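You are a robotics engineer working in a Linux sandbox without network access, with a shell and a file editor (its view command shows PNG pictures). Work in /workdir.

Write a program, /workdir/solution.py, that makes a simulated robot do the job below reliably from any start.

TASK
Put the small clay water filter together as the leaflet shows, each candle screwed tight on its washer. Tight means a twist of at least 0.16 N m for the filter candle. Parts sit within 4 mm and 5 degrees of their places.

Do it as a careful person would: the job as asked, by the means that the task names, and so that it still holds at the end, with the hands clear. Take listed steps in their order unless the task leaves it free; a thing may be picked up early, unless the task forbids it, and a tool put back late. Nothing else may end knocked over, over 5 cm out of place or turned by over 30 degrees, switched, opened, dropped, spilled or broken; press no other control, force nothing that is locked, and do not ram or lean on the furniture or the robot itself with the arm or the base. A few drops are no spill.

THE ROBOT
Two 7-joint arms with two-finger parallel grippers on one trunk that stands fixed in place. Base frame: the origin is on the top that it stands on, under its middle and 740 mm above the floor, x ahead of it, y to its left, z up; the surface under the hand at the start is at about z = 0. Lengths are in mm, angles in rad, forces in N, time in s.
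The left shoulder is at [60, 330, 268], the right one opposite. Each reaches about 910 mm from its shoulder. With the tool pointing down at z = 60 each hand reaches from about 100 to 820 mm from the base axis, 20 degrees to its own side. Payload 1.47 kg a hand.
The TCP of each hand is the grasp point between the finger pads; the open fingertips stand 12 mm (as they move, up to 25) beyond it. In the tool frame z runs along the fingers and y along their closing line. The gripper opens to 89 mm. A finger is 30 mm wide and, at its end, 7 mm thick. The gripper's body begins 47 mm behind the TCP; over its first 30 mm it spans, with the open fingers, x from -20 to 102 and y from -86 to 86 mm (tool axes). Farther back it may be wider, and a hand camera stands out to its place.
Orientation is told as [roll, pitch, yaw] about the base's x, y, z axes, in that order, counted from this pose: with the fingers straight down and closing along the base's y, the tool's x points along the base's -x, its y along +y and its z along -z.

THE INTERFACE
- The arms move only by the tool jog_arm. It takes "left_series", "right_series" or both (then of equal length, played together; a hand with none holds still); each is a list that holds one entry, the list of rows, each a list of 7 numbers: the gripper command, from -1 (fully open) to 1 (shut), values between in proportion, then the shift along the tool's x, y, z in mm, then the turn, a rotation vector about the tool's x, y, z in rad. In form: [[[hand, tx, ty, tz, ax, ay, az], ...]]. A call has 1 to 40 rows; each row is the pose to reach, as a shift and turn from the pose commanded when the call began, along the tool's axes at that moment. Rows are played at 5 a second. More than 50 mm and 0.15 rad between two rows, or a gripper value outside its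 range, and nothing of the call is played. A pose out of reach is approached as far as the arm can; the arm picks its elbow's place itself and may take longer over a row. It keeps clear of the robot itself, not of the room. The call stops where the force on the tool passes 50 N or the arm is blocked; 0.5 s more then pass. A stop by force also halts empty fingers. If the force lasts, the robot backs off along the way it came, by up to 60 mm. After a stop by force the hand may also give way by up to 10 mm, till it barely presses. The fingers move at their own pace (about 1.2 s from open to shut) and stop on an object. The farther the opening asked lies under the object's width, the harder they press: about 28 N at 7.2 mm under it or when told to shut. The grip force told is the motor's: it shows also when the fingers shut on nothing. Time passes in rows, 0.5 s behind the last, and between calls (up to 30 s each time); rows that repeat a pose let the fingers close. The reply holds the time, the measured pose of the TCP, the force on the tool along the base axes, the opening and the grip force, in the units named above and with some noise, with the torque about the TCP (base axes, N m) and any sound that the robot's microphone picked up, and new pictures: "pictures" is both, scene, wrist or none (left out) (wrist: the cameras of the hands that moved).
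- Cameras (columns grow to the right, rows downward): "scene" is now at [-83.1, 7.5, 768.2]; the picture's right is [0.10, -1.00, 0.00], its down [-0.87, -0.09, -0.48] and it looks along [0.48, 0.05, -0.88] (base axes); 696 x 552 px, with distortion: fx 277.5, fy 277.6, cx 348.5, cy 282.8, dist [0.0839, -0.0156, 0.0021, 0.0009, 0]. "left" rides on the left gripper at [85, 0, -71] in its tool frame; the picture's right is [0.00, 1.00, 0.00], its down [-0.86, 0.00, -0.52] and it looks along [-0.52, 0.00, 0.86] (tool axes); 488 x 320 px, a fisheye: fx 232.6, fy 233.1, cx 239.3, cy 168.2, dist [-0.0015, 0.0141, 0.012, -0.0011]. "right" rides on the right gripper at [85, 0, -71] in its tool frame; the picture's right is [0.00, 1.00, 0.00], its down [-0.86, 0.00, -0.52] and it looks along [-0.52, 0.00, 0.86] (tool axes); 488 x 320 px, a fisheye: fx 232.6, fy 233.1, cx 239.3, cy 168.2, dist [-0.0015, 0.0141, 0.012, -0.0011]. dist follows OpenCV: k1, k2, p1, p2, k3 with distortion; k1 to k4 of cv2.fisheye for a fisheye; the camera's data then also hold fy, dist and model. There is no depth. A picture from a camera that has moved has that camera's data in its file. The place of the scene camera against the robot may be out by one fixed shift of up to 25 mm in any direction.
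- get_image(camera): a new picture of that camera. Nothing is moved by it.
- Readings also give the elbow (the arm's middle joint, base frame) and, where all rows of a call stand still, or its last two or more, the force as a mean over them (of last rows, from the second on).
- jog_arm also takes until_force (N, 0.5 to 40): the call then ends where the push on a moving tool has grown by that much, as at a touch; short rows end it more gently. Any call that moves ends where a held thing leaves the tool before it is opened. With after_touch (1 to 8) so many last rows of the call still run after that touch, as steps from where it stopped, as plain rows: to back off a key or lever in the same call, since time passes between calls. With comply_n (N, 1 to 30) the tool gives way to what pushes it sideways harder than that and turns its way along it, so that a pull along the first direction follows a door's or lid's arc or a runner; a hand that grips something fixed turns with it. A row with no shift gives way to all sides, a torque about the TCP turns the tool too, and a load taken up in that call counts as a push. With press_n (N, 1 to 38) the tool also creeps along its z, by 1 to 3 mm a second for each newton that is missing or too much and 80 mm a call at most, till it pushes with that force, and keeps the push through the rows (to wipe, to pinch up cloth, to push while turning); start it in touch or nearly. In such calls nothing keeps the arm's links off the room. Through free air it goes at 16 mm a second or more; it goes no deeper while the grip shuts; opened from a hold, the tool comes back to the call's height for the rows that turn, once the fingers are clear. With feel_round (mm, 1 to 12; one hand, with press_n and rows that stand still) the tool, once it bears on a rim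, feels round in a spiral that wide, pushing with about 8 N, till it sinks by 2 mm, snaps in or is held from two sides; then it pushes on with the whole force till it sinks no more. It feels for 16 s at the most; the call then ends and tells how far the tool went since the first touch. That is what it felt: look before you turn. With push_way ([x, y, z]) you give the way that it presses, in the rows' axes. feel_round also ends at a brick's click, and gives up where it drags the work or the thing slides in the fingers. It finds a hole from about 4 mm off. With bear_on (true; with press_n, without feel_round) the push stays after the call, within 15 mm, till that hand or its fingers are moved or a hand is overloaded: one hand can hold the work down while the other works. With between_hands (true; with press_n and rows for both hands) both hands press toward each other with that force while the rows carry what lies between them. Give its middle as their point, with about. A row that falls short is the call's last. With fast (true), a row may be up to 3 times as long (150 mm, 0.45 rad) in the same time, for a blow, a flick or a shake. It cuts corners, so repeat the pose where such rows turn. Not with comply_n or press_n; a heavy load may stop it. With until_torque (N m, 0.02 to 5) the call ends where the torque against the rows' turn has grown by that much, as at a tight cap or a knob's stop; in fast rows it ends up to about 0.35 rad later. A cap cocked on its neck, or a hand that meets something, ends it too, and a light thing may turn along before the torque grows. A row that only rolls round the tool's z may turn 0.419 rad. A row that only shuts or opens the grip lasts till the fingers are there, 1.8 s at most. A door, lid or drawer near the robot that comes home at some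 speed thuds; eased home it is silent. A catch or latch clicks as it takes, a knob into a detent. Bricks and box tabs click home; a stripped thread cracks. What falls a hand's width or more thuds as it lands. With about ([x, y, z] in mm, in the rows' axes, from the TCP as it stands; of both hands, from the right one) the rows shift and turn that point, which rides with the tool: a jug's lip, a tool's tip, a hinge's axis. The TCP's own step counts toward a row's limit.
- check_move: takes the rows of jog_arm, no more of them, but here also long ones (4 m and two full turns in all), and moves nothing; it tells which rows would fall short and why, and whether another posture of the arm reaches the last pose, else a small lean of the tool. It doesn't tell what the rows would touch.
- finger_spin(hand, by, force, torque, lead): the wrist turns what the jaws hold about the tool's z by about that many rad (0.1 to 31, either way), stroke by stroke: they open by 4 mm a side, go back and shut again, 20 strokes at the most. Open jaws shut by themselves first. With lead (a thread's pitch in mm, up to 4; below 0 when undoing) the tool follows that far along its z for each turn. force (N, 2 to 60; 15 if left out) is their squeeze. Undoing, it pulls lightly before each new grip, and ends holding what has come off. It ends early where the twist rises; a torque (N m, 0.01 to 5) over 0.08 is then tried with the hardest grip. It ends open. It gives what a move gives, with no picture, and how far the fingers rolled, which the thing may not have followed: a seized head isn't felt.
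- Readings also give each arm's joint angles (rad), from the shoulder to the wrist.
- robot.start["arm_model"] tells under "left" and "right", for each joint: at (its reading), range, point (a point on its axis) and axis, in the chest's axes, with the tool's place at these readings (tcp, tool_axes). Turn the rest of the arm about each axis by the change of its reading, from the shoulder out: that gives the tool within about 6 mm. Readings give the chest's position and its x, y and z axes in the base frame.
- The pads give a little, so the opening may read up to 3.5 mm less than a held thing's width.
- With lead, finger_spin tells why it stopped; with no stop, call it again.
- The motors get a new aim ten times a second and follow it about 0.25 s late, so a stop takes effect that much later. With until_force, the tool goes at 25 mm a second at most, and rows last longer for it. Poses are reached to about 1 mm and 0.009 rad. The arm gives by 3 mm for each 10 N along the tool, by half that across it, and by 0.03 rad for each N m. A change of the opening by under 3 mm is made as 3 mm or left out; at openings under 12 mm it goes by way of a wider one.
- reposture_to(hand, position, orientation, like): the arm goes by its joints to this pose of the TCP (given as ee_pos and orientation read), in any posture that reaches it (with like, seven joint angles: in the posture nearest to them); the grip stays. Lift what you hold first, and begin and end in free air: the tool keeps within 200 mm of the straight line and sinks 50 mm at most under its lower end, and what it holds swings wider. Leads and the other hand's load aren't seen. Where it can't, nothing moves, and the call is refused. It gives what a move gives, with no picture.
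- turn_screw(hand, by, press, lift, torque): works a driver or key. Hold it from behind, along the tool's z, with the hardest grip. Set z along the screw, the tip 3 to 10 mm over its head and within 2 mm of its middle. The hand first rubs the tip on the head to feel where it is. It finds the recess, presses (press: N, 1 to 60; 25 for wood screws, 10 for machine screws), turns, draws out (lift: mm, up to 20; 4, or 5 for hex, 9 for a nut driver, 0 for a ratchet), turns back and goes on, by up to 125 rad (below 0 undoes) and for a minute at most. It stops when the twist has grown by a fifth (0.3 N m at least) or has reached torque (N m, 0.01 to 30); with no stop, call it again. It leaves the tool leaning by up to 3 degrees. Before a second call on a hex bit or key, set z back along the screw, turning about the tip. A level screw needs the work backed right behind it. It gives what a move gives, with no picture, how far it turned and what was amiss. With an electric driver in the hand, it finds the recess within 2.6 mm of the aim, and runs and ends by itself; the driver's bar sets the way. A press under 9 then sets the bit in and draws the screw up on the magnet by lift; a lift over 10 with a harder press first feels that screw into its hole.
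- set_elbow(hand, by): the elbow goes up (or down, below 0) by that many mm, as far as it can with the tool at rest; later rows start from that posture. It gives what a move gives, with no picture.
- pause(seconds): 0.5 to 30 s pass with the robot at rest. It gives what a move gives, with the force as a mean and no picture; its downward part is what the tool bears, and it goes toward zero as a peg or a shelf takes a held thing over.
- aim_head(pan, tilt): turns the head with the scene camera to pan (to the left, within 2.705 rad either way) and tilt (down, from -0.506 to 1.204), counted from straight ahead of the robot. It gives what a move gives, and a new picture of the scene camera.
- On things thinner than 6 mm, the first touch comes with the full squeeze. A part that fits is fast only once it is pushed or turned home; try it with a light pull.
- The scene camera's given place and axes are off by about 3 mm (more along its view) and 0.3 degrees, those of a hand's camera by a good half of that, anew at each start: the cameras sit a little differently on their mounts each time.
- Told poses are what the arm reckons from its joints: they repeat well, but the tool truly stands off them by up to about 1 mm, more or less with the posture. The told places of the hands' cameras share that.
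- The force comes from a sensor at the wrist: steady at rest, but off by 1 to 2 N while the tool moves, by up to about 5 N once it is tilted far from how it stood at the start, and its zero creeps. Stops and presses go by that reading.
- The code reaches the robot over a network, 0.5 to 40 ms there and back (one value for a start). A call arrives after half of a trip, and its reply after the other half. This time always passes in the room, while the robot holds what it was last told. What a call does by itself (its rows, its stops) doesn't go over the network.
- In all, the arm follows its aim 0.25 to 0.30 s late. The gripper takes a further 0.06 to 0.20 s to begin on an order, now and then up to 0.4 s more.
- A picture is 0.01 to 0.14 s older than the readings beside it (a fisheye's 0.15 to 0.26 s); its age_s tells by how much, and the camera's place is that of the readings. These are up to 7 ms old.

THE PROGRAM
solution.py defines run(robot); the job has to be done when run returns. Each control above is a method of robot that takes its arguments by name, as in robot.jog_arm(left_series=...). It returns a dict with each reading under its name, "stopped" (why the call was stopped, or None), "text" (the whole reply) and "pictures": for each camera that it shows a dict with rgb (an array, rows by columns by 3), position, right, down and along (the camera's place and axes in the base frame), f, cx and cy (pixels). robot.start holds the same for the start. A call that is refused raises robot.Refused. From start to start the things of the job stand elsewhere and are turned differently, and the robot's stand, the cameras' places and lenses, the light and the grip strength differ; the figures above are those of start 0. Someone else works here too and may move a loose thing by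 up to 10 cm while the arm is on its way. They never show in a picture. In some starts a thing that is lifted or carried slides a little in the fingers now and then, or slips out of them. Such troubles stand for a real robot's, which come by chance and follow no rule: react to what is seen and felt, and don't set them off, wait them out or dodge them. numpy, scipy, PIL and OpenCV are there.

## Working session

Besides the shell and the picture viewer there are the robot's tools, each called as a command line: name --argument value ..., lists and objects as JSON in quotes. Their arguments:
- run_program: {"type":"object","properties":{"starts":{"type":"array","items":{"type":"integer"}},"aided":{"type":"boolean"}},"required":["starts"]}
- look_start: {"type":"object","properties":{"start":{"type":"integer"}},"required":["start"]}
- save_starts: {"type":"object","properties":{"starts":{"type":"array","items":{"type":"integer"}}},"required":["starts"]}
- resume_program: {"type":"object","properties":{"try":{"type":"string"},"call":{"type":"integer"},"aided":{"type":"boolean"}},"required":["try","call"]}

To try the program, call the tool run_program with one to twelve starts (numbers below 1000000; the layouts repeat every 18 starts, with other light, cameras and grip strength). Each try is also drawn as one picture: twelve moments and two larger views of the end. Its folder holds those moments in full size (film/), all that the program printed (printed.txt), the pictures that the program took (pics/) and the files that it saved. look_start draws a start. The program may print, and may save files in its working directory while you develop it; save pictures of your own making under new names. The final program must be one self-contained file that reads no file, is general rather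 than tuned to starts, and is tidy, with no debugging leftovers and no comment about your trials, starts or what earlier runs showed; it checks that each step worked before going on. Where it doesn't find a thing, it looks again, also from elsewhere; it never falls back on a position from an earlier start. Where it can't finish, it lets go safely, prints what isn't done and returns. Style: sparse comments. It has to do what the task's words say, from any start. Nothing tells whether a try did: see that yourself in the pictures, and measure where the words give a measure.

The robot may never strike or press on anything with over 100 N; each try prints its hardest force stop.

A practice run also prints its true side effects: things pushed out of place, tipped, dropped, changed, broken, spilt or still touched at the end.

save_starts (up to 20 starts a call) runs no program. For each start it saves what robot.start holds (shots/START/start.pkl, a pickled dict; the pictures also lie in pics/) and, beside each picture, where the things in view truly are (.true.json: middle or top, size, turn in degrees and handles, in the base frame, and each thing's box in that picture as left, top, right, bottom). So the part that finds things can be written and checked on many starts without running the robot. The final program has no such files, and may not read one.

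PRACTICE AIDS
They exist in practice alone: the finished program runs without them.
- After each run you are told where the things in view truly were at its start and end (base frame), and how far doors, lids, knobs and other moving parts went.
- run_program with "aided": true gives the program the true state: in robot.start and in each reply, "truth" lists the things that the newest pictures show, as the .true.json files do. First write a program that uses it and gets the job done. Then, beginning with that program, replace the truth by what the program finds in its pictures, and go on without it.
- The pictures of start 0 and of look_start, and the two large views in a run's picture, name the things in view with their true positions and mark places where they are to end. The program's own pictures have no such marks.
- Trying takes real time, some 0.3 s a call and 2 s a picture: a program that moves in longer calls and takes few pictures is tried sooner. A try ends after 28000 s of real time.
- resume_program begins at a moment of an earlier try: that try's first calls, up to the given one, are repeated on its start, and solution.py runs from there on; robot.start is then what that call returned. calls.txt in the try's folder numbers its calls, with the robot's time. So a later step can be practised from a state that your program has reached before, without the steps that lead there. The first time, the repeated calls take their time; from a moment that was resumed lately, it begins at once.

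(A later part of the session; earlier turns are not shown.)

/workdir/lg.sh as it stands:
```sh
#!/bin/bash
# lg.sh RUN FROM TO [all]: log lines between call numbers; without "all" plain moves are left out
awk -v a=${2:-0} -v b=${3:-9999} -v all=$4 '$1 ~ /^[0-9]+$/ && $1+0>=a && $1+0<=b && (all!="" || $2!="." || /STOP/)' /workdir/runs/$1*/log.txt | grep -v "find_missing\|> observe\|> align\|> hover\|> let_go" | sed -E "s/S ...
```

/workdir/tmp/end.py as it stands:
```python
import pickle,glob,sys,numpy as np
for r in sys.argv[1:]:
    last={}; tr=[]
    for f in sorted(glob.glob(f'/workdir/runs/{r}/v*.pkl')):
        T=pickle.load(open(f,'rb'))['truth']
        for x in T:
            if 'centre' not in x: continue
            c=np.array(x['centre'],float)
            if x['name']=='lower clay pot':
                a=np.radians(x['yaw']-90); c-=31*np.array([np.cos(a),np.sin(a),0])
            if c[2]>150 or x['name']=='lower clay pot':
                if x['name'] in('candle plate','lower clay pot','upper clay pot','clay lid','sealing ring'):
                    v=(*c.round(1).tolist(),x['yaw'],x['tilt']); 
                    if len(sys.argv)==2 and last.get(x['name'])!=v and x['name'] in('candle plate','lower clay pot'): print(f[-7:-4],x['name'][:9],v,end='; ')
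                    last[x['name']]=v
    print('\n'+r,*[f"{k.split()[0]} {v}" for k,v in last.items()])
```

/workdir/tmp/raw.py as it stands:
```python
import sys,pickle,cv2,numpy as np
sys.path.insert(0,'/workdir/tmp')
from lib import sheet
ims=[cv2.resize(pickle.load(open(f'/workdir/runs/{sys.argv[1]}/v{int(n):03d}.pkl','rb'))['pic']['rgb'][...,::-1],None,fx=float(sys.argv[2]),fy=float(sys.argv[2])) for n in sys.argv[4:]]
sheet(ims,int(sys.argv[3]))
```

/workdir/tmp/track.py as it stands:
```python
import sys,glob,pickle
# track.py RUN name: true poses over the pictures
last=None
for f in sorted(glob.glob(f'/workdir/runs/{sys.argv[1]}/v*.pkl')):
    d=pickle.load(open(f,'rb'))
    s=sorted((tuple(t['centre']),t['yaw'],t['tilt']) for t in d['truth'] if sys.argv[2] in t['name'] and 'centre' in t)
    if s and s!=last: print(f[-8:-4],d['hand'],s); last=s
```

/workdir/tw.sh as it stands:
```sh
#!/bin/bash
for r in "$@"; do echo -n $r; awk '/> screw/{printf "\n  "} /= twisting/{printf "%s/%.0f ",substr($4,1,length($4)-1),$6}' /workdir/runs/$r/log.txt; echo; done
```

run_program --starts '[118,112,122,208,209,210]' --aided true

```text
start 118: the program ran to its end; ended at 1115 s after 676 calls; force stops 0; side effects: none; picture: runs/043_start118/film.png
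truly, at the start (base frame, mm): candle plate middle [375.0, -174.0, 27.0], turned 70.0 degrees; rubber washer middle [620.0, -242.0, 21.0], turned 90.0 degrees; rubber washer middle [620.0, -186.0, 21.0], turned 90.0 degrees; rubber washer middle [620.0, -130.0, 21.0], turned 90.0 degrees; sealing ring middle [575.0, -15.0, 23.0], turned 90.0 degrees; upper clay pot middle [435.0, 510.0, 71.0], turned 90.0 degrees; clay lid middle [575.0, 355.0, 35.0], turned 90.0 degrees; filter candle middle [648.0, 518.0, 34.0], turned -129.0 degrees; filter candle middle [557.0, 650.0, 27.0], turned 9.0 degrees; filter candle middle [432.0, 329.0, 34.0], turned 23.0 degrees; lower clay pot middle [486.0, 170.0, 85.0], turned 90.0 degrees; filter leaflet middle [222.0, 481.0, 133.0], turned 91.0 degrees; filter board middle [505.0, 170.0, 10.0], turned 90.0 degrees
truly, at the end (base frame, mm): candle plate middle [453.0, 168.0, 164.0], turned 93.0 degrees; upper clay pot middle [454.0, 168.0, 225.0], turned 45.0 degrees; clay lid middle [454.0, 168.0, 299.0], turned 120.0 degrees; filter leaflet middle [222.0, 481.0, 133.0], turned 91.0 degrees
the candle slipped out of the hand; trying again
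The filter is put together.

start 112: the program ran to its end; ended at 968 s after 590 calls; force stops 0; side effects: none; picture: runs/043_start112/film.png
truly, at the start (base frame, mm): candle plate middle [117.0, -145.0, 27.0], turned 45.0 degrees; rubber washer middle [197.0, -327.0, 21.0], turned 45.0 degrees; rubber washer middle [236.0, -287.0, 21.0], turned 45.0 degrees; rubber washer middle [276.0, -247.0, 21.0], turned 45.0 degrees; sealing ring middle [325.0, -134.0, 23.0], turned 45.0 degrees; upper clay pot middle [660.0, 408.0, 71.0], turned -47.0 degrees; clay lid middle [587.0, 127.0, 35.0], turned 45.0 degrees; filter candle middle [797.0, 211.0, 34.0], turned 33.0 degrees; filter candle middle [765.0, 277.0, 34.0], turned 117.0 degrees; filter candle middle [457.0, 199.0, 34.0], turned -123.0 degrees; lower clay pot middle [393.0, 59.0, 85.0], turned 45.0 degrees; filter leaflet middle [417.0, 445.0, 133.0], turned 45.0 degrees; filter board middle [407.0, 46.0, 10.0], turned 45.0 degrees
truly, at the end (base frame, mm): candle plate middle [372.0, 82.0, 164.0], turned -76.0 degrees; upper clay pot middle [372.0, 82.0, 225.0], turned -137.0 degrees; clay lid middle [372.0, 81.0, 299.0], turned -60.0 degrees; filter leaflet middle [417.0, 445.0, 133.0], turned 45.0 degrees
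the grasp missed the washer; trying again
the grasp missed the washer; trying again
The filter is put together.

start 122: the program ran to its end; ended at 1509 s after 1061 calls; force stops 0; side effects: filter candle0 broken; picture: runs/043_start122/film.png
truly, at the start (base frame, mm): candle plate middle [435.0, -170.0, 27.0], turned 90.0 degrees; rubber washer middle [620.0, -242.0, 21.0], turned 90.0 degrees; rubber washer middle [620.0, -186.0, 21.0], turned 90.0 degrees; rubber washer middle [620.0, -130.0, 21.0], turned 90.0 degrees; sealing ring middle [575.0, -15.0, 23.0], turned 90.0 degrees; upper clay pot middle [474.0, 562.0, 71.0], turned 160.0 degrees; clay lid middle [575.0, 355.0, 35.0], turned 90.0 degrees; filter candle middle [641.0, 742.0, 22.0], turned -74.0 degrees; filter candle middle [660.0, 478.0, 34.0], turned 179.0 degrees; filter candle middle [425.0, 383.0, 34.0], turned 144.0 degrees; lower clay pot middle [486.0, 170.0, 85.0], turned 90.0 degrees; filter leaflet middle [223.0, 445.0, 133.0], turned 89.0 degrees; filter board middle [505.0, 170.0, 10.0], turned 90.0 degrees
truly, at the end (base frame, mm): candle plate middle [453.0, 171.0, 164.0], turned 106.0 degrees; rubber washer middle [413.0, 159.0, 163.0], turned 163.0 degrees; sealing ring middle [575.0, -15.0, 23.0], turned 90.0 degrees; upper clay pot middle [474.0, 562.0, 71.0], turned 159.0 degrees; clay lid middle [575.0, 355.0, 35.0], turned 90.0 degrees; filter candle middle [484.0, 142.0, 210.0], turned 59.0 degrees; filter candle middle [463.0, 212.0, 210.0], turned 147.0 degrees; filter leaflet middle [223.0, 445.0, 133.0], turned 89.0 degrees; yellow t-shirt middle [12.0, 546.0, 32.0], its own corners (two of the hem, then the upper outer ends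) [[91.0, 550.0, 1.0], [19.0, 542.0, 1.0], [-37.0, 644.0, 1.0], [67.0, 469.0, 1.0]], the middle of its top edge [-72.0, 569.0, 5.0], 20% lying open
the candle slipped out of the hand; trying again
the candle slipped out of the hand; trying again
the candle isn't where it was; trying again
the candle isn't where it was; trying again
can't find the candle; trying again
the candle isn't where it was; trying again
can't find the candle; trying again
can't find the candle; trying again
can't find the candle; trying again
^^^^
RuntimeError: dev budget

start 208: the program ran to its end; ended at 982 s after 587 calls; force stops 0; side effects: none; picture: runs/043_start208/film.png
truly, at the start (base frame, mm): candle plate middle [375.0, -174.0, 27.0], turned 70.0 degrees; rubber washer middle [620.0, -242.0, 21.0], turned 90.0 degrees; rubber washer middle [620.0, -186.0, 21.0], turned 90.0 degrees; rubber washer middle [620.0, -130.0, 21.0], turned 90.0 degrees; sealing ring middle [575.0, -15.0, 23.0], turned 90.0 degrees; upper clay pot middle [435.0, 510.0, 71.0], turned 90.0 degrees; clay lid middle [575.0, 355.0, 35.0], turned 90.0 degrees; filter candle middle [648.0, 518.0, 34.0], turned -129.0 degrees; filter candle middle [557.0, 650.0, 27.0], turned 9.0 degrees; filter candle middle [432.0, 329.0, 34.0], turned 23.0 degrees; lower clay pot middle [486.0, 170.0, 85.0], turned 90.0 degrees; filter leaflet middle [222.0, 481.0, 133.0], turned 91.0 degrees; filter board middle [505.0, 170.0, 10.0], turned 90.0 degrees
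truly, at the end (base frame, mm): candle plate middle [456.0, 169.0, 164.0], turned 92.0 degrees; upper clay pot middle [455.0, 168.0, 225.0], turned 45.0 degrees; clay lid middle [456.0, 168.0, 299.0], turned 105.0 degrees; filter leaflet middle [222.0, 481.0, 133.0], turned 91.0 degrees
The filter is put together.

start 209: the program ran to its end; ended at 996 s after 598 calls; force stops 0; side effects: none; picture: runs/043_start209/film.png
truly, at the start (base frame, mm): candle plate middle [117.0, -145.0, 27.0], turned 45.0 degrees; rubber washer middle [197.0, -327.0, 21.0], turned 45.0 degrees; rubber washer middle [236.0, -287.0, 21.0], turned 45.0 degrees; rubber washer middle [276.0, -247.0, 21.0], turned 45.0 degrees; sealing ring middle [325.0, -134.0, 23.0], turned 45.0 degrees; upper clay pot middle [598.0, 336.0, 71.0], turned 45.0 degrees; clay lid middle [587.0, 127.0, 35.0], turned 45.0 degrees; filter candle middle [818.0, 237.0, 34.0], turned -85.0 degrees; filter candle middle [766.0, 359.0, 22.0], turned 31.0 degrees; filter candle middle [431.0, 226.0, 34.0], turned -146.0 degrees; lower clay pot middle [393.0, 59.0, 85.0], turned 45.0 degrees; filter board middle [407.0, 46.0, 10.0], turned 45.0 degrees; filter leaflet middle [413.0, 446.0, 133.0], turned 44.0 degrees
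truly, at the end (base frame, mm): candle plate middle [373.0, 83.0, 164.0], turned -75.0 degrees; upper clay pot middle [372.0, 81.0, 225.0], turned -90.0 degrees; clay lid middle [372.0, 80.0, 299.0], turned -45.0 degrees; filter leaflet middle [413.0, 446.0, 133.0], turned 44.0 degrees
the hand met something on its way to the candle; trying again
The filter is put together.

start 210: the program ran to its end; ended at 1018 s after 603 calls; force stops 0; side effects: none; picture: runs/043_start210/film.png
truly, at the start (base frame, mm): candle plate middle [117.0, -145.0, 27.0], turned 45.0 degrees; rubber washer middle [197.0, -327.0, 21.0], turned 45.0 degrees; rubber washer middle [236.0, -287.0, 21.0], turned 45.0 degrees; rubber washer middle [276.0, -247.0, 21.0], turned 45.0 degrees; sealing ring middle [325.0, -134.0, 23.0], turned 45.0 degrees; upper clay pot middle [664.0, 333.0, 71.0], turned -124.0 degrees; clay lid middle [587.0, 127.0, 35.0], turned 45.0 degrees; filter candle middle [806.0, 217.0, 34.0], turned 21.0 degrees; filter candle middle [738.0, 154.0, 34.0], turned 18.0 degrees; filter candle middle [434.0, 212.0, 34.0], turned -36.0 degrees; lower clay pot middle [393.0, 59.0, 85.0], turned 45.0 degrees; filter board middle [407.0, 46.0, 10.0], turned 45.0 degrees
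truly, at the end (base frame, mm): candle plate middle [371.0, 81.0, 164.0], turned -75.0 degrees; upper clay pot middle [371.0, 81.0, 225.0], turned -94.0 degrees; clay lid middle [371.0, 81.0, 299.0], turned 75.0 degrees; filter leaflet middle [441.0, 478.0, 133.0], turned 45.0 degrees
The filter is put together.
```

```bash
cd /workdir && ./tw.sh $(ls runs | grep 043_); python tmp/end.py $(ls runs | grep 043_) 2>&1 | cut -c1-330; grep '####\| ! \|heard\|thud' runs/043_start122/log.txt | cut -c1-190 | head -40
```

```text
043_start112
  0.00/0 -0.02/2 0.07/5 0.15/7 0.20/7 0.25/8 
  0.00/-2 0.01/1 0.14/4 0.19/5 0.27/7 
  0.04/-1 -0.01/2 0.10/5 0.12/6 0.15/6 0.16/8 0.18/8 0.18/8 0.30/7 
043_start118
  0.02/1 -0.01/2 0.10/6 0.13/5 0.19/7 0.23/7 0.27/6 
  -0.00/-2 -0.05/1 0.08/4 0.10/6 0.13/7 0.18/7 0.20/6 0.21/6 0.27/6 
  0.00/1 -0.06/1 0.09/4 0.09/6 0.15/8 0.19/7 0.23/8 0.28/8 
043_start122
  0.00/-1 -0.01/1 0.11/5 0.16/7 0.21/7 0.24/7 0.28/7 
  0.00/-2 -0.03/1 0.07/5 0.13/6 0.11/6 0.14/8 0.15/8 0.24/7 0.29/6 
043_start208
  -0.01/1 0.01/1 0.08/5 0.11/6 0.20/6 0.27/7 
  0.01/2 0.04/2 0.11/5 0.13/6 0.18/5 0.23/8 0.24/7 0.23/7 0.21/6 
  0.00/1 -0.05/1 0.07/5 0.12/6 0.17/6 0.21/8 0.25/8 0.33/8 
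043_start209
  0.01/1 0.01/1 0.10/5 0.17/6 0.22/8 0.26/6 
  -0.00/-2 -0.06/1 0.08/5 0.11/7 0.13/7 0.19/8 0.23/8 0.26/8 
  0.01/-0 -0.04/1 0.10/4 0.15/6 0.18/7 0.26/7 
043_start210
  0.00/-1 -0.02/1 0.08/5 0.16/7 0.21/7 0.25/7 
  0.03/2 -0.03/2 0.10/5 0.15/6 0.18/7 0.18/7 0.27/8 
  0.01/1 -0.05/2 0.08/5 0.11/6 0.14/6 0.16/8 0.22/7 0.21/7 0.33/7 

043_start112 lower (371.1, 80.9, 85.0, 45.0, 0) candle (372.0, 82.0, 164.0, -76.0, 0) sealing (370.0, 82.0, 164.0, 15.0, 0) upper (372.0, 82.0, 225.0, -137.0, 0) clay (372.0, 81.0, 299.0, -60.0, 0)

043_start118 lower (454.0, 169.0, 85.0, 90.0, 0) candle (453.0, 168.0, 164.0, 93.0, 0) sealing (453.0, 167.0, 164.0, 60.0, 0) upper (454.0, 168.0, 225.0, 45.0, 0) clay (454.0, 168.0, 299.0, 120.0, 0)

043_start122 lower (455.0, 170.0, 85.0, 90.0, 0) candle (453.0, 171.0, 164.0, 106.0, 0)

043_start208 lower (455.0, 169.5, 85.0, 89.0, 0) candle (456.0, 169.0, 164.0, 92.0, 0) sealing (455.0, 167.0, 164.0, 60.0, 0) upper (455.0, 168.0, 225.0, 45.0, 0) clay (456.0, 168.0, 299.0, 105.0, 0)

043_start209 lower (371.5, 82.3, 85.0, 44.0, 0) candle (373.0, 83.0, 164.0, -75.0, 0) sealing (372.0, 82.0, 164.0, 15.0, 0) upper (372.0, 81.0, 225.0, -90.0, 0) clay (372.0, 80.0, 299.0, -45.0, 0)

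043_start210 lower (371.5, 81.3, 85.0, 44.0, 0) candle (371.0, 81.0, 164.0, -75.0, 0) sealing (372.0, 80.0, 164.0, 136.0, 0) upper (371.0, 81.0, 225.0, -94.0, 0) clay (371.0, 81.0, 299.0, 75.0, 0)
   0 #### step 0 call 0 cpu 0
  57 #### step 1 call 57 cpu 10
  76 #### step 2 call 76 cpu 13
 106 #### step 3 call 106 cpu 16
 133 #### step 4 call 133 cpu 18
 160 #### step 5 call 160 cpu 20
 187 #### step 6 call 187 cpu 23
 199  ! hand_over Failed the candle slipped out of the hand
 199 ! mount_candle Failed the candle slipped out of the hand
 304 #### step 7 call 304 cpu 33
 412 #### step 8 call 412 cpu 40
 424  ! pick Failed the candle slipped out of the hand
 424 ! mount_candle Failed the candle slipped out of the hand
 425   ! approach Blocked the left hand has no free way in
 425   ! approach Blocked the left hand has no free way in
 425  ! pick Blocked the left hand can't get at the candle
 435   ! observe Lost the candle isn't where it was
 435  ! look_again Lost the candle isn't where it was
 435 ! mount_candle Lost the candle isn't where it was
 521   ! approach Blocked the left hand has no free way in
 521   ! approach Blocked the left hand has no free way in
 521  ! pick Blocked the left hand can't get at the candle
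 523   ! approach Blocked the right hand has no free way in
 523   ! approach Blocked the right hand has no free way in
 523  ! pick Blocked the right hand can't get at the candle
 532   ! observe Lost the candle isn't where it was
 532  ! look_again Lost the candle isn't where it was
 532 ! mount_candle Lost the candle isn't where it was
 640  ! hunt Failed can't find the candle
 640 ! mount_candle Failed can't find the candle
 737   ! observe Lost the candle isn't where it was
 737  ! pick Lost the candle isn't where it was
 737 ! mount_candle Lost the candle isn't where it was
 845  ! hunt Failed can't find the candle
 845 ! mount_candle Failed can't find the candle
 953  ! hunt Failed can't find the candle
 953 ! mount_candle Failed can't find the candle
1061  ! hunt Failed can't find the candle
1061 ! mount_candle Failed can't find the candle
1062   #### end cpu 196
```

```bash
cd /workdir && W=220 ./lg.sh 043_start122 412 436 all | grep -v twisting; W=200 ./lg.sh 043_start122 187 203 all | grep -v twisting; python tmp/track.py 043_start122 'filter candle' | cut -c1-200 | tail -22
```

```text
 412 . jog l t654 [461.6 212.8 294.4] w 55.9 g 0.0 F [0. -0.3 0.1] Mz 0.01 q7 -1.47 
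 412 #### step 8 call 412 cpu 40
 412 > mount_candle 2
 412 > pick L <candle [640.9 742.7 22.5] tilt 90.0>
 412 = approach [650.8 742. 37.1] z[2.9 3. -9.1] x[9.2 1.8 3.6] cost 5.2 q[-0.2 0.7 -0.5 1.7 0.4 0.4 -0.6]
 413 . jog l t658 [461.6 212.9 294.3] w 55.9 g 0.1 F [0. -0.2 0.3] Mz 0.0 q7 -1.47 
 414 . rep l t661 [577.8 394.9 407.4] w 55.9 g 0.1 F [-0.9 0. 0.2] Mz -0.04 q7 0.04 
 415 . rep l t663 [643.9 624.2 230.2] w 55.9 g 0.1 F [-1. -1. 0.8] Mz -0.08 q7 1.51 
 417 = measure True q0.90 [v65] <candle [641.3 741.7 22.6] tilt 90.0> err[0.3 -0.3 0.6] tt90 ty-74.0
 417 = approach [651.3 741. 37.1] z[2.9 3. -9.1] x[-9.2 -1.8 -3.6] cost 4.7 q[-0.2 0.7 -0.5 1.7 0.4 0.4 2.5]
 418 . rep l t669 [629.3 718.2 105.3] w 55.9 g 0.1 F [-1.1 0. 0.3] Mz -0.05 q7 2.53 
 420 = measure True q0.90 [v65,v66] <candle [641.4 742.1 22.6] tilt 90.0> err[0.4 0.1 0.6] tt90 ty-74.0
 421 . jog l t672 [638.1 727.9 78.2] w 55.9 g 0.2 F [-0.5 -0.1 0.5] Mz -0.02 q7 2.52 LEAF 19 q[-1.8 7.9 -4.8 16.1 4.8 4.2 25.2] 
 422 . jog l t674 [651.8 741.3 37.7] w 55.9 g 0.1 F [-1.2 -0.1 0.4] Mz -0.05 q7 2.51 LEAF 9 q[-2.3 9.2 -4.4 14.9 5.1 4. 25.1] force': 4} 
 423 . jog l t676 [651.6 740.8 38.1] w 43.9 g 27.1 F [-0.2 0.5 1.4] Mz -0.06 q7 2.50 LEAF 9 q[-2.4 9.2 -4.4 15. 5.1 4. 25.] 
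 423 > ease_out
 424 . jog l t678 [651.1 741. 87.] w 27.1 g 1.4 F [-1.1 -0.2 0.2] Mz -0.03 q7 2.52 LEAF 16 q[-2. 8.3 -4.9 15.1 4.8 4.8 25.2] STOP stopped in row 4 (left hand): the held thing left the tool; the comman 
 424 ! pick Failed the candle slipped out of the hand
 424 ! mount_candle Failed the candle slipped out of the hand
 424 > recover the candle slipped out of the hand 1
 425 . jog l t679 [651.3 741.2 137.2] w 0.0 g 21.0 F [-1.2 -0.1 0.3] Mz -0.05 q7 2.55 crash
 425 > mount_candle 2
 425 > pick L <candle [640.9 742.2 45.2] tilt 0.0>
 425 ! approach Blocked the left hand has no free way in
 425 ! approach Blocked the left hand has no free way in
 425 ! pick Blocked the left hand can't get at the candle
 425 > look_again <candle [640.9 742.2 45.2] tilt 0.0>
 426 . rep l t680 [653.9 654.9 235.4] w 0.0 g 21.1 F [-0.6 0.3 0.3] Mz -0.03 q7 1.99 
 427 . rep l t682 [639.7 623. 248.8] w 0.0 g 20.7 F [-1.1 -0.6 0.3] Mz -0.09 q7 1.49 
 429 = measure False q0.00 [v67] <candle [640.9 742.2 45.2] tilt 0.0> err[177.9 530.2 -164.8] tt0 ty147.0
 429 = measure False q0.00 [v67] <candle [640.9 742.2 45.2] tilt 0.0> err[177.9 530.2 -164.8] tt0 ty147.0
 430 . rep l t684 [639.9 617.8 268.8] w 0.0 g 21.0 F [-1.3 -0.5 0.2] Mz -0.09 q7 1.47 
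 433 . rep l t687 [552. 591.2 252.1] w 0.0 g 21.1 F [-1.4 -0.3 0.3] Mz -0.07 q7 1.03 
 435 ! observe Lost the candle isn't where it was
 435 ! look_again Lost the candle isn't where it was
 435 ! mount_candle Lost the candle isn't where it was
 435 > recover the candle isn't where it was 2
 435 > mount_candle 2
 435 > hunt [candle]
 436 . rep l t690 [281. 423.2 440.1] w 0.0 g 20.8 F [-0.2 0. 0.1] Mz 0.0 q7 0.01 
 187 = measure True q0.88 [v42,v43] <washer [418.3 143.3 162.9] tilt 0.6> err[-0.7 -1.7 -0.1] tt0 ty-180.0
 187 #### step 6 call 187 cpu 23
 187 > mount_candle 0
 187 > pick R <candle [406.5 -7.1 34.5] tilt 90.0>
 187 = approach [393.3 -14.7 45.5] z[-0. -0. -10.] x[8.7 5. -0.] cost 0.0 q[0.8 0.1 0. 2.2 0. 0.8 0.2]
 188 . jog r t262 [357.4 144.8 256.6] w 56.8 g 0.1 F [0.4 0.1 -0.2] Mz 0.0 q7 1.22 
 189 . rep r t263 [351.4 21.9 190.5] w 56.8 g 0.1 F [0. 0.2 -0.3] Mz 0.01 q7 1.70 
 191 = measure True q0.89 [v44] <candle [404.7 -7.1 34.4] tilt 90.0> err[-1.3 -2.1 0.4] tt90 ty120.0
 191 = approach [391.4 -14.7 45.5] z[0. 0. -10.] x[8.7 5. 0.] cost 0.0 q[0.8 0.1 0. 2.2 -0. 0.8 0.2]
 192 . rep r t268 [391.6 -14.8 120.6] w 56.8 g 0.1 F [0.1 0.2 -0.5] Mz 0.0 q7 0.24 
 194 = measure True q0.90 [v44,v45] <candle [404.8 -7. 34.3] tilt 89.9> err[-1.2 -2. 0.3] tt90 ty120.0
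 195 . jog r t270 [391.4 -14.3 91.] w 56.8 g 0.1 F [-0.2 0.6 -0.7] Mz 0.01 q7 0.23 
 196 . jog r t272 [392. -14.9 45.7] w 56.8 g 0.1 F [-0.2 0. -0.4] Mz 0.0 q7 0.24 force': 4} 
 197 . jog r t274 [392. -14.7 46.] w 44.4 g 26.4 F [0.3 -0.6 0.2] Mz -0.01 q7 0.24 
 197 > ease_out
 198 . jog r t275 [391.5 -15. 76.] w 44.4 g 26.0 F [0.2 -0.2 -1.9] Mz 0.0 q7 0.24 
 198 > hand_over R
 199 . rep r t277 [378.5 -0.8 154.5] w 13.6 g 1.5 F [0.2 0.2 2.] Mz 0.01 q7 -0.07 STOP stopped (right hand): the held thing left the tool; the commanded pose 
 199 ! hand_over Failed the candle slipped out of the hand
 199 ! mount_candle Failed the candle slipped out of the hand
 199 > recover the candle slipped out of the hand 1
 199 > mount_candle 0
 200 . rep r t279 [281.1 -423.7 440.3] w 0.0 g 22.9 F [0.2 0.1 -0.6] Mz 0.0 q7 0.01 
 200 > pick L <candle [389.9 11.2 57.2] tilt 0.0>
 200 = approach [389.9 11.2 92.] z[0. 0. -10.] x[7.1 -7.1 0.] cost 0.0 q[0.8 0. 0. 2.2 0. 0.9 -0.]
 201 . jog l t280 [280.7 423.9 439.5] w 55.7 g 0.0 F [0.3 -0.2 0.2] Mz 0.0 q7 -0.00 
 202 . rep l t282 [405.6 267.7 327.3] w 55.7 g 0.0 F [-0.1 -0.1 0.1] Mz 0.0 q7 0.19 
 203 . rep l t284 [337.3 42.1 209.4] w 55.7 g 0.0 F [0.1 -0.2 0.4] Mz -0.01 q7 0.40 
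v000 None [((425.0, 383.0, 34.0), 144.0, 90), ((641.0, 742.0, 22.0), -74.0, 90), ((660.0, 478.0, 34.0), 179.0, 90)]
v019 left [((407.0, -7.0, 95.0), 120.0, 90), ((424.0, 384.0, 34.0), 144.0, 90), ((641.0, 742.0, 22.0), -74.0, 90)]
v020 right [((406.0, -5.0, 34.0), 120.0, 90), ((424.0, 384.0, 34.0), 144.0, 90), ((641.0, 742.0, 22.0), -74.0, 90)]
v046 left [((390.0, 8.0, 34.0), 133.0, 90), ((424.0, 384.0, 34.0), 144.0, 90), ((641.0, 742.0, 22.0), -74.0, 90)]
v051 left [((407.0, -97.0, 94.0), 120.0, 90), ((424.0, 384.0, 34.0), 144.0, 90), ((641.0, 742.0, 22.0), -74.0, 90)]
v052 right [((406.0, -97.0, 34.0), 120.0, 90), ((424.0, 384.0, 34.0), 144.0, 90), ((641.0, 742.0, 22.0), -74.0, 90)]
v054 right [((424.0, 384.0, 34.0), 144.0, 90), ((440.0, 74.0, 303.0), 121.0, 45), ((641.0, 742.0, 22.0), -74.0, 90)]
v055 left [((424.0, 384.0, 34.0), 144.0, 90), ((454.0, 148.0, 239.0), 23.0, 1), ((641.0, 742.0, 22.0), -74.0, 90)]
v056 left [((424.0, 384.0, 34.0), 144.0, 90), ((492.0, 152.0, 324.0), 128.0, 1), ((641.0, 742.0, 22.0), -74.0, 90)]
v057 left [((424.0, 384.0, 34.0), 144.0, 90), ((489.0, 146.0, 210.0), 65.0, 0), ((641.0, 742.0, 22.0), -74.0, 90)]
v059 left [((407.0, -97.0, 95.0), 90.0, 90), ((489.0, 146.0, 210.0), 65.0, 0), ((641.0, 742.0, 22.0), -74.0, 90)]
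v060 right [((405.0, -97.0, 34.0), 90.0, 90), ((489.0, 146.0, 210.0), 65.0, 0), ((641.0, 742.0, 22.0), -74.0, 90)]
v062 right [((360.0, 74.0, 303.0), 177.0, 46), ((489.0, 146.0, 210.0), 65.0, 0), ((641.0, 742.0, 22.0), -74.0, 90)]
v063 left [((420.0, 155.0, 244.0), 145.0, 1), ((489.0, 146.0, 210.0), 65.0, 0), ((641.0, 742.0, 22.0), -74.0, 90)]
v064 left [((460.0, 214.0, 324.0), -155.0, 1), ((489.0, 146.0, 210.0), 65.0, 0), ((641.0, 742.0, 22.0), -74.0, 90)]
v065 left [((463.0, 212.0, 210.0), 147.0, 0), ((484.0, 142.0, 210.0), 59.0, 0), ((641.0, 742.0, 22.0), -74.0, 90)]
v067 left [((463.0, 212.0, 210.0), 147.0, 0), ((484.0, 142.0, 210.0), 59.0, 0), ((8433.0, -6410.0, -60727.0), -157.0, 74)]
```

```bash
cd /workdir && for r in runs/043_*; do echo $r; awk '/> centre_plate/{k=1} /> place_ring/{k=0} k && (/= measure/||/take_hold/||/check_tap/)' $r/log.txt | sed -E 's/ +/ /g; s/\[ /[/g; s/ \]/]/g; s/= measure//; s/tilt [0-9.]*//' | grep -v '> check_tap' | cut -c1-130; done
```

```text
runs/043_start112
 471  True q0.92 [v63] <lower pot [371.3 82. 84.9] > err[0.2 1. -0.1] tt0 ty45.0
 471 = check_tap -45.8
 477  True q0.96 [v64,v65] <plate [369.8 80.4 164.] > err[-0.2 0.4 0.] tt0 ty-60.0 yaw -83.8 []
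 477  True q0.88 [v64,v65] <lower pot [371. 82.1 84.6] > err[-0. 1.1 -0.4] tt0 ty45.0
 477 > take_hold R <candle [333. 101.4 209.8] >
 489  True q0.96 [v66,v67] <plate [370.6 82.5 164.] > err[-0.4 0.5 0.] tt0 ty-76.0 yaw -105.8 []
 489  True q0.78 [v66,v67] <lower pot [371. 81.9 84.5] > err[-0.1 0.9 -0.5] tt0 ty45.0
runs/043_start118
 557  True q0.92 [v70] <lower pot [453.6 169.7 84.1] > err[-0.4 0.7 -0.9] tt0 ty90.0
 557 = check_tap -0.1
 564  True q0.96 [v71,v72] <plate [455.3 169.8 164.] > err[-0.7 -0.2 0.] tt0 ty107.0 yaw 81.5 []
 564  True q0.84 [v71,v72] <lower pot [453.5 169. 84.2] > err[-0.5 -0. -0.8] tt0 ty90.0
 564 > take_hold L <candle [485.9 140.6 209.8] >
 576  True q0.97 [v73,v74] <plate [452.7 168. 164.] > err[-0.3 -0. 0.] tt0 ty93.0 yaw 59.9 []
 576  True q0.81 [v73,v74] <lower pot [453.6 169. 84.4] > err[-0.4 0. -0.6] tt0 ty90.0
runs/043_start122
runs/043_start208
 472  True q0.93 [v62] <lower pot [455.5 169.4 84.2] > err[0.5 -0.2 -0.8] tt0 ty89.0
 472 = check_tap 1.1
 479  True q0.95 [v63,v64] <plate [456.9 169.8 164.] > err[-0.1 -0.2 0.] tt0 ty101.0 yaw 73.2 []
 479  True q0.87 [v63,v64] <lower pot [455.1 169.2 84.2] > err[0.1 -0.3 -0.8] tt0 ty89.0
 479 > take_hold L <candle [484.8 138. 209.8] >
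 491  True q0.97 [v65,v66] <plate [455.3 168.5 164.] > err[0.3 0.5 0.] tt0 ty92.0 yaw 61.1 []
 491  True q0.85 [v65,v66] <lower pot [455.2 169.3 84.4] > err[0.2 -0.3 -0.6] tt0 ty89.0
runs/043_start209
 464  True q0.91 [v64] <lower pot [371.1 82. 84.8] > err[-0.3 -0.3 -0.2] tt0 ty44.0
 464 = check_tap -45.9
 470  True q0.95 [v65,v66] <plate [369.8 80.8 164.] > err[-0.2 -0.2 0.] tt0 ty-62.0 yaw -86.7 []
 470  True q0.82 [v65,v66] <lower pot [371.3 81.6 84.8] > err[-0.2 -0.7 -0.2] tt0 ty44.0
 470 > take_hold R <candle [334.2 103.6 209.8] >
 482  True q0.97 [v67,v68] <plate [371.5 81.9 164.] > err[-0.5 -0.1 0.] tt0 ty-75.0 yaw -105.9 []
 482  True q0.72 [v67,v68] <lower pot [371.1 81.8 84.7] > err[-0.3 -0.5 -0.3] tt0 ty44.0
runs/043_start210
 491  True q0.90 [v62] <lower pot [370.3 81.7 84.4] > err[-1.2 0.4 -0.6] tt0 ty44.0
 491 = check_tap -45.6
 497  True q0.96 [v63,v64] <plate [369.6 79.9 164.] > err[-0.4 -0.1 0.] tt0 ty-62.0 yaw -86.6 []
 497  True q0.84 [v63,v64] <lower pot [370.4 81.3 84.3] > err[-1.1 0. -0.7] tt0 ty44.0
 497 > take_hold R <candle [333.8 102.5 209.8] >
 509  True q0.97 [v65,v66] <plate [370.5 81.6 164.] > err[-0.5 0.6 0.] tt0 ty-75.0 yaw -105.6 []
 509  True q0.77 [v65,v66] <lower pot [370.4 81.8 84.2] > err[-1. 0.5 -0.8] tt0 ty44.0
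```

```bash
cd /workdir && grep ' ! ' runs/043_start112/log.txt runs/043_start209/log.txt runs/042_start207/log.txt | cut -c1-140
```

```text
runs/043_start112/log.txt: 168   ! approach Blocked the right hand has no free way in
runs/043_start112/log.txt: 168   ! approach Blocked the right hand has no free way in
runs/043_start112/log.txt: 168  ! pick Blocked the right hand can't get at the washer
runs/043_start112/log.txt: 183  ! pick Failed the grasp missed the washer
runs/043_start112/log.txt: 183 ! place_washer Failed the grasp missed the washer
runs/043_start112/log.txt: 185   ! approach Blocked the right hand has no free way in
runs/043_start112/log.txt: 185   ! approach Blocked the right hand has no free way in
runs/043_start112/log.txt: 185  ! pick Blocked the right hand can't get at the washer
runs/043_start112/log.txt: 197  ! pick Failed the grasp missed the washer
runs/043_start112/log.txt: 197 ! place_washer Failed the grasp missed the washer
runs/043_start112/log.txt: 199   ! approach Blocked the right hand has no free way in
runs/043_start112/log.txt: 199   ! approach Blocked the right hand has no free way in
runs/043_start112/log.txt: 199  ! pick Blocked the right hand can't get at the washer
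runs/043_start209/log.txt: 168   ! approach Blocked the right hand has no free way in
runs/043_start209/log.txt: 168   ! approach Blocked the right hand has no free way in
runs/043_start209/log.txt: 168  ! pick Blocked the right hand can't get at the washer
runs/043_start209/log.txt: 209  ! pick Failed the hand met something on its way to the candle
runs/043_start209/log.txt: 209 ! mount_candle Failed the hand met something on its way to the candle
runs/042_start207/log.txt: 151   ! approach Blocked the right hand has no free way in
runs/042_start207/log.txt: 151   ! approach Blocked the right hand has no free way in
runs/042_start207/log.txt: 151  ! pick Blocked the right hand can't get at the washer
runs/042_start207/log.txt: 269  ! pick Failed the hand met something on its way to the candle
runs/042_start207/log.txt: 269 ! mount_candle Failed the hand met something on its way to the candle
```

```bash
cd /workdir && W=200 ./lg.sh 043_start112 168 213 all | grep -v 'twisting\|rep \| ! '; W=200 ./lg.sh 043_start209 198 220 all | grep -v 'twisting\|rep '; W=200 ./lg.sh 042_start207 258 280 all | grep -v 'twisting\|rep '
```

```text
 168 = measure True q0.85 [v36,v37] <washer [399.5 112.4 163.5] tilt 0.5> err[0.5 -0.6 0.5] tt0 ty90.0
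 168 #### step 5 call 168 cpu 20
 168 > place_washer 2
 168 > pick R <washer [195.3 -325.9 21.] tilt 0.0>
 170 > pick L <washer [195.3 -325.9 21.] tilt 0.0>
 170 = approach [195.6 -325.8 42.2] z[-3.3 -0.9 -9.4] x[9.1 2.4 -3.4] cost 7.1 q[0.9 0.9 0.5 1.2 -0. 1.2 1.5]
 171 . jog l t232 [280.9 423.1 439.9] w 48.0 g 0.0 F [0.4 -0.2 0.] Mz 0.01 q7 -0.01 
 175 = measure True q0.93 [v38] <washer [197. -326.4 21.1] tilt 0.0> err[0. 0.6 0.1] tt0 ty45.0
 175 = approach [197.3 -326.4 42.3] z[-3.4 0. -9.4] x[9.4 -0. -3.4] cost 9.5 q[1.2 1. 0. 0.8 0.3 1.4 1.1]
 178 = measure True q0.97 [v38,v39] <washer [196.8 -326.3 21.6] tilt 0.0> err[-0.2 0.7 0.6] tt0 ty45.0
 179 . jog l t244 [211.8 -326.2 85.] w 48.0 g 0.1 F [0.2 -0.1 0.] Mz 0.01 q7 1.13 
 180 . jog l t247 [196.6 -325.7 41.8] w 48.0 g 0.0 F [0.2 0.6 0.] Mz 0.05 q7 1.12 force': 4} 
 181 . jog l t248 [196.8 -323.8 43.6] w 40.3 g 26.7 F [-2.3 12.6 6.3] Mz 0.56 q7 1.13 
 182 . jog l t251 [196.5 -322.3 46.2] w 47.7 g 0.1 F [0.2 0.6 -0.3] Mz 0.04 q7 1.15 
 183 . jog l t252 [213.8 -326.3 89.1] w 47.7 g 0.0 F [-0.1 0.4 0.2] Mz 0.04 q7 1.13 
 183 > recover the grasp missed the washer 1
 183 > place_washer 2
 185 > pick R <washer [196.8 -326.3 21.] tilt 0.0>
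 185 > pick L <washer [196.8 -326.3 21.] tilt 0.0>
 185 = approach [197.1 -326.3 42.2] z[-3.4 0. -9.4] x[9.4 -0. -3.4] cost 9.5 q[1.2 1. 0. 0.9 0.3 1.4 1.1]
 189 = measure True q0.93 [v40] <washer [197.8 -321.8 21.] tilt 0.0> err[-0.2 0.2 0.] tt0 ty41.0
 189 = approach [198.1 -321.8 42.2] z[-3.4 0. -9.4] x[9.4 -0. -3.4] cost 9.5 q[1.2 1. 0. 0.9 0.3 1.4 1.1]
 192 = measure True q0.97 [v40,v41] <washer [197.6 -321.7 21.5] tilt 0.0> err[-0.4 0.3 0.5] tt0 ty41.0
 193 . jog l t268 [213.5 -322.3 84.6] w 47.7 g 0.1 F [0.2 0.3 0.] Mz 0.03 q7 1.12 
 194 . jog l t271 [197.3 -321.2 42.1] w 47.7 g 0.0 F [0.2 0.6 -0.1] Mz 0.05 q7 1.11 force': 4} 
 195 . jog l t273 [197.7 -321.3 44.9] w 37.2 g 25.2 F [-1.2 5.3 4.3] Mz 0.47 q7 1.11 
 196 . jog l t274 [197.5 -321.4 44.6] w 47.7 g 0.1 F [0.1 0.4 -0.4] Mz 0.03 q7 1.12 
 197 . jog l t275 [215.3 -321.4 89.5] w 47.7 g 0.0 F [0.2 0.2 0.1] Mz 0.03 q7 1.12 
 197 > recover the grasp missed the washer 2
 197 > place_washer 2
 199 > pick R <washer [197.6 -321.7 21.] tilt 0.0>
 199 > pick L <washer [197.6 -321.7 21.] tilt 0.0>
 199 = approach [197.9 -321.7 42.2] z[-3.4 0. -9.4] x[9.4 -0. -3.4] cost 9.5 q[1.2 1. 0. 0.9 0.3 1.4 1.1]
 203 = measure True q0.93 [v42] <washer [198. -320.5 21.] tilt 0.0> err[1. 0.5 0.] tt0 ty39.0
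 203 = approach [198.3 -320.5 42.2] z[-3.4 0. -9.4] x[9.4 -0. -3.4] cost 9.5 q[1.2 1. 0. 0.9 0.3 1.4 1.1]
 206 = measure True q0.97 [v42,v43] <washer [197.7 -320.6 21.7] tilt 0.0> err[0.7 0.4 0.7] tt0 ty39.0
 207 . jog l t292 [213.4 -320.6 84.9] w 47.7 g 0.1 F [0. 0.4 -0.2] Mz 0.03 q7 1.13 
 208 . jog l t294 [198.2 -320.2 42.3] w 47.7 g 0.0 F [0.2 0.3 -0.2] Mz 0.03 q7 1.11 force': 4} 
 209 . jog l t296 [198.5 -320.1 44.6] w 36.9 g 24.4 F [-1.2 6.3 5.5] Mz 0.43 q7 1.12 
 209 > ease_out
 210 . jog l t298 [198. -321. 72.4] w 32.5 g 4.0 F [0.1 0.7 0.] Mz 0.04 q7 1.13 
 198 = measure True q0.81 [v42,v43] <washer [330.4 89.6 162.9] tilt 1.1> err[-0.6 -0.4 -0.1] tt0 ty44.0
 198 #### step 6 call 198 cpu 23
 198 > mount_candle 0
 198 > pick L <candle [431.6 226.4 34.5] tilt 90.0>
 198 = approach [439.3 215.9 45.2] z[0.7 -2.1 -9.8] x[-5.5 8.1 -2.1] cost 1.9 q[0.2 -0.2 0. 2.6 0.3 0.6 2.1]
 199 . jog l t279 [278.5 119.1 257.8] w 56.4 g 0.1 F [0. 0.5 0.3] Mz -0.03 q7 0.32 
 203 = measure True q0.90 [v44] <candle [432.5 226.4 34.4] tilt 90.0> err[0.5 -0.6 0.4] tt90 ty-146.0
 203 = approach [440.2 216. 45.2] z[0.7 -2. -9.8] x[5.6 -8. 2.1] cost 2.4 q[0.2 -0.2 0. 2.6 0.3 0.6 -1.]
 206 = measure True q0.87 [v44,v45] <candle [432.2 226.3 34.6] tilt 90.0> err[0.2 -0.7 0.6] tt90 ty-146.0
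 207 . jog l t287 [436.6 225.3 89.6] w 56.4 g 0.0 F [0.4 0.3 0.4] Mz -0.02 q7 -1.07 
 208 . jog l t289 [438.3 220.4 63.9] w 56.4 g 0.1 F [0.2 0.4 0.6] Mz -0.02 q7 -1.12 force': 4} STOP 7
 209 . jog l t290 [434.6 230.5 113.2] w 56.4 g 0.1 F [0.3 0.9 0.2] Mz -0.03 q7 -1.04 
 209 ! pick Failed the hand met something on its way to the candle
 209 ! mount_candle Failed the hand met something on its way to the candle
 209 > recover the hand met something on its way to the 1
 209 > mount_candle 0
 209 > pick L <candle [432.2 226.3 34.5] tilt 90.0>
 209 = approach [439.9 216. 45.2] z[0.7 -2. -9.8] x[-5.6 8. -2.1] cost 1.9 q[0.2 -0.2 0. 2.6 0.3 0.6 2.1]
 212 = measure False q0.12 [v46] <candle [432.2 226.3 34.5] tilt 90.0> err[-82.8 12.3 0.5] tt90 ty105.0
 212 = measure False q0.12 [v46] <candle [432.2 226.3 34.5] tilt 90.0> err[-82.8 12.3 0.5] tt90 ty105.0
 258 . jog r t420 [383.3 40.7 296.3] w 55.7 g 0.0 F [0.2 -0.7 -0.6] Mz 0.01 q7 1.38 
 258 #### step 7 call 258 cpu 30
 258 > mount_candle 1
 259 > pick L <candle [742.1 200.3 34.5] tilt 90.0>
 259 = approach [726.9 200.4 45.5] z[0. -0. -10.] x[10. -0.1 0.] cost 0.0 q[0.2 0.9 0. 1.1 -0. 1.2 0.2]
 260 . jog l t424 [280.5 423.6 440.3] w 56.8 g 0.1 F [-0.3 0.1 0.1] Mz 0.02 q7 -0.01 
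 263 = measure True q0.91 [v46] <candle [741.8 202.2 34.3] tilt 90.0> err[-1.2 -0.8 0.3] tt90 ty90.0
 263 = approach [726.6 202.3 45.3] z[0. -0. -10.] x[10. -0. 0.] cost 0.0 q[0.2 0.9 0. 1.1 -0. 1.2 0.2]
 266 = measure True q0.91 [v46,v47] <candle [741.9 202.4 34.] tilt 90.0> err[-1.1 -0.6 0.] tt90 ty90.0
 267 . jog l t433 [726.8 202.2 91.2] w 56.8 g 0.1 F [-0.4 0.2 0.1] Mz 0.01 q7 0.20 
 268 . jog l t434 [727.2 202. 77.2] w 56.8 g 0.0 F [-0.1 -0.5 1.3] Mz 0.0 q7 0.20 force': 4} STOP 6
 269 . jog l t436 [726.8 202.3 125.3] w 56.8 g 0.1 F [-0.4 0.1 0.1] Mz 0.01 q7 0.20 
 269 ! pick Failed the hand met something on its way to the candle
 269 ! mount_candle Failed the hand met something on its way to the candle
 269 > recover the hand met something on its way to the 1
 269 > mount_candle 1
 269 > pick L <candle [741.9 202.4 34.5] tilt 90.0>
 269 = approach [726.6 202.4 45.5] z[0. 0. -10.] x[-10. 0. -0.] cost 0.5 q[0.2 0.9 0. 1.1 -0. 1.2 -3.]
 272 = measure False q0.08 [v48] <candle [741.9 202.4 34.5] tilt 90.0> err[31.9 -42.6 0.5] tt90 ty-157.0
 272 = measure False q0.05 [v48] <candle [741.9 202.4 34.5] tilt 90.0> err[31.9 -42.6 0.5] tt90 ty-157.0
```

```bash
cd /workdir && for r in runs/04[0-3]_*; do awk -v r=$(basename $r) '/> pick . <washer \[ *(19|20)/{k=$4; a=""} k && /= approach/{a=$0} k && /\. jog/ && $0 ~ /w 3[0-9]\.|w 4[0-2]\./ {print r,k,a; print "      ",$0; k=""}' $r/log.txt; done | sed -E 's/ +/ /g; s/\[ /[/g; s/ \]/]/g; s/= approach//; s/q7.*//' | cut -c1-150
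```

```text
040_start22 L 174  [197.4 -326.2 42.2] z[-3. -1.7 -9.4] x[8.1 4.7 -3.4] cost 4.2 q[1.2 0.7 0. 1.4 0.4 1. 1.5]
 180 . jog l t253 [196.9 -326.3 42.2] w 33.1 g 5.8 F [-0.3 0.3 -0.2] Mz 0.03 
040_start30 L 362  [196.4 -326.2 42.3] z[-3. -1.7 -9.4] x[8.1 4.7 -3.4] cost 4.2 q[1.2 0.7 0. 1.4 0.4 1. 1.5]
 368 . jog l t528 [197. -326.8 42.4] w 33.2 g 5.5 F [0.4 -0.2 0.1] Mz -0.02 
040_start37 L 165  [197.3 -326.1 42.2] z[-3. -1.7 -9.4] x[8.1 4.7 -3.4] cost 4.2 q[1.2 0.7 0. 1.4 0.4 1. 1.5]
 171 . jog l t250 [197.3 -326.2 41.8] w 33.1 g 6.1 F [-0.1 0.3 1.] Mz 0.02 
040_start43 L 152  [196.5 -328. 42.2] z[-3. -1.7 -9.4] x[8.1 4.7 -3.4] cost 4.2 q[1.2 0.7 0. 1.4 0.4 1. 1.5]
 158 . jog l t218 [195.8 -327.5 42.7] w 33.1 g 4.9 F [-0.4 -0.1 -0.2] Mz 0.01 
040_start47 L 197  [196.5 -326.8 42.2] z[-3. -1.7 -9.4] x[8.1 4.7 -3.4] cost 4.2 q[1.2 0.7 0. 1.4 0.4 1. 1.5]
 203 . jog l t285 [196.6 -327.3 42.1] w 33.1 g 5.4 F [0.1 0.3 -0.2] Mz 0.0 
041_start105 L 177  [197.1 -326.7 42.2] z[-3.4 0. -9.4] x[9.4 -0. -3.4] cost 9.5 q[1.2 1. 0. 0.9 0.3 1.4 1.1]
 184 . jog l t258 [198.9 -327.3 47.9] w 33.1 g 3.8 F [0.9 1.4 0.9] Mz 0.03 
041_start111 L 173  [196.2 -325.9 42.2] z[-3.4 0. -9.4] x[9.4 -0.1 -3.4] cost 9.5 q[1.2 1. 0. 0.9 0.3 1.4 1.1]
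 180 . jog l t255 [197.8 -326.3 47.1] w 32.8 g 4.9 F [-0.3 0.9 2.7] Mz -0.01 
041_start112 L 182  [197. -325.8 42.2] z[-3.4 0. -9.4] x[9.4 -0. -3.4] cost 9.5 q[1.2 1. 0. 0.9 0.3 1.4 1.1]
 189 . jog l t264 [199. -326.5 47.4] w 32.9 g 5.7 F [1.7 1.7 2.2] Mz 0.01 
041_start114 L 192  [195.2 -326.4 42.2] z[-3.4 0. -9.4] x[9.4 -0. -3.4] cost 9.5 q[1.2 1. 0. 0.9 0.3 1.4 1.1]
 199 . jog l t280 [197.1 -326.2 47.6] w 32.8 g 5.1 F [0.2 1.4 1.7] Mz 0.0 
042_start112 L 216  [196.9 -326.2 42.3] z[-3.4 0. -9.4] x[9.4 -0. -3.4] cost 9.5 q[1.2 1. 0. 0.9 0.3 1.4 1.1]
 223 . jog l t320 [198.6 -326.4 47.1] w 32.9 g 5.8 F [-0.1 1.9 2.9] Mz 0.04 
042_start207 L 157  [196.1 -326.9 42.3] z[-3.4 0. -9.4] x[9.4 -0. -3.4] cost 9.5 q[1.2 1. 0. 0.9 0.3 1.4 1.1]
 164 . jog l t234 [197.9 -326.9 47.6] w 32.4 g 7.7 F [-0.1 0.1 0.5] Mz -0.02 
042_start213 L 185  [197. -326.9 42.3] z[-3.4 0. -9.4] x[9.4 -0. -3.4] cost 9.5 q[1.2 1. 0. 0.8 0.3 1.4 1.1]
 192 . jog l t275 [199.6 -327.3 47.3] w 32.6 g 5.8 F [0.3 0.1 0.1] Mz 0.01 
043_start112 L 175  [197.3 -326.4 42.3] z[-3.4 0. -9.4] x[9.4 -0. -3.4] cost 9.5 q[1.2 1. 0. 0.8 0.3 1.4 1.1]
 181 . jog l t248 [196.8 -323.8 43.6] w 40.3 g 26.7 F [-2.3 12.6 6.3] Mz 0.56 
043_start112 L 189  [198.1 -321.8 42.2] z[-3.4 0. -9.4] x[9.4 -0. -3.4] cost 9.5 q[1.2 1. 0. 0.9 0.3 1.4 1.1]
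 195 . jog l t273 [197.7 -321.3 44.9] w 37.2 g 25.2 F [-1.2 5.3 4.3] Mz 0.47 
043_start112 L 203  [198.3 -320.5 42.2] z[-3.4 0. -9.4] x[9.4 -0. -3.4] cost 9.5 q[1.2 1. 0. 0.9 0.3 1.4 1.1]
 209 . jog l t296 [198.5 -320.1 44.6] w 36.9 g 24.4 F [-1.2 6.3 5.5] Mz 0.43 
043_start209 L 174  [196.7 -326.7 42.2] z[-3.4 0. -9.4] x[9.4 -0. -3.4] cost 9.5 q[1.2 1. 0. 0.9 0.3 1.4 1.1]
 181 . jog l t253 [198.6 -327.4 48.1] w 32.9 g 4.2 F [0.5 1.1 1.6] Mz 0.01 
043_start210 L 192  [196.5 -325.6 42.3] z[-3.4 0. -9.4] x[9.4 -0. -3.4] cost 9.5 q[1.2 1. 0. 0.9 0.3 1.4 1.1]
 199 . jog l t288 [198. -325.4 46.2] w 32.8 g 6.7 F [0.3 4.7 5.6] Mz 0.02 
```

```bash
cd /workdir && python tmp/raw.py 043_start112 1.3 2 38 39 41 43; cat tmp/feas.py
```

```text
import sys; sys.path.insert(0,'/workdir/tmp')
from lib import *
import re
seen={}
for D in sorted(glob.glob('/workdir/runs/0[34]*_start*')):
    n=int(D.split('start')[-1])%18
    if glob.glob(D+'/state2.pkl') and glob.glob(D+'/state1.pkl'): seen[n]=D
class R: pass
for n,D in sorted(seen.items()):
    r=R(); r.start=pickle.load(open(D+'/start.pkl','rb')); c=Job(r); d=pickle.load(open(D+'/state1.pkl','rb'))
    c.things=[Thing(*t) for t in d['things']]; c.board=Board(*d['board']); c.leaflet=d['leaflet'] and Leaflet(*d['leaflet']); c.tap=d['rest']['tap']; c.reply=dict(r.start)
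    for a in c.arms:
        side=np.sign(a.chain.shoulder[1]); p=flat(a.chain.shoulder)+240*heading(side*.4)+UP*440; Rm=down(side*.4+np.pi)
        q=a.chain.postures(p,Rm)[1][0]; c.reply[a.hand+'_ee_pos']=p; c.reply[a.hand+'_orientation']=Rotation.from_matrix(Rm@FINGERS_DOWN).as_euler('xyz'); c.reply[a.hand+'_joint angles']=q; c.reply[a.hand+'_gripper_width']=56
    out=[]
    for t in c.things:
        if t.kind not in('candle','upper pot','lid'): continue
        for a in sorted(c.arms,key=lambda a:a.distance(t)):
            try:
                p,Rm,q,o=c.plan_grasp(a,t); path=a.follow(q,[(p,Rm)])
                g=clearance(a.chain.link_spheres(path),[c.leaflet]).min()
                out.append(f'{t.kind[:3]}:{a.hand[0]} g{min(g,99):.0f} s{q[2]:.1f} t{degrees_between(Rm[:,2],-UP):.0f}'+('N' if o!=GRIPS[t.kind].opening else '')); break
            except Blocked: pass
        else: out.append(f'{t.kind[:3]}:BLOCKED')
    print(n,*out)
```

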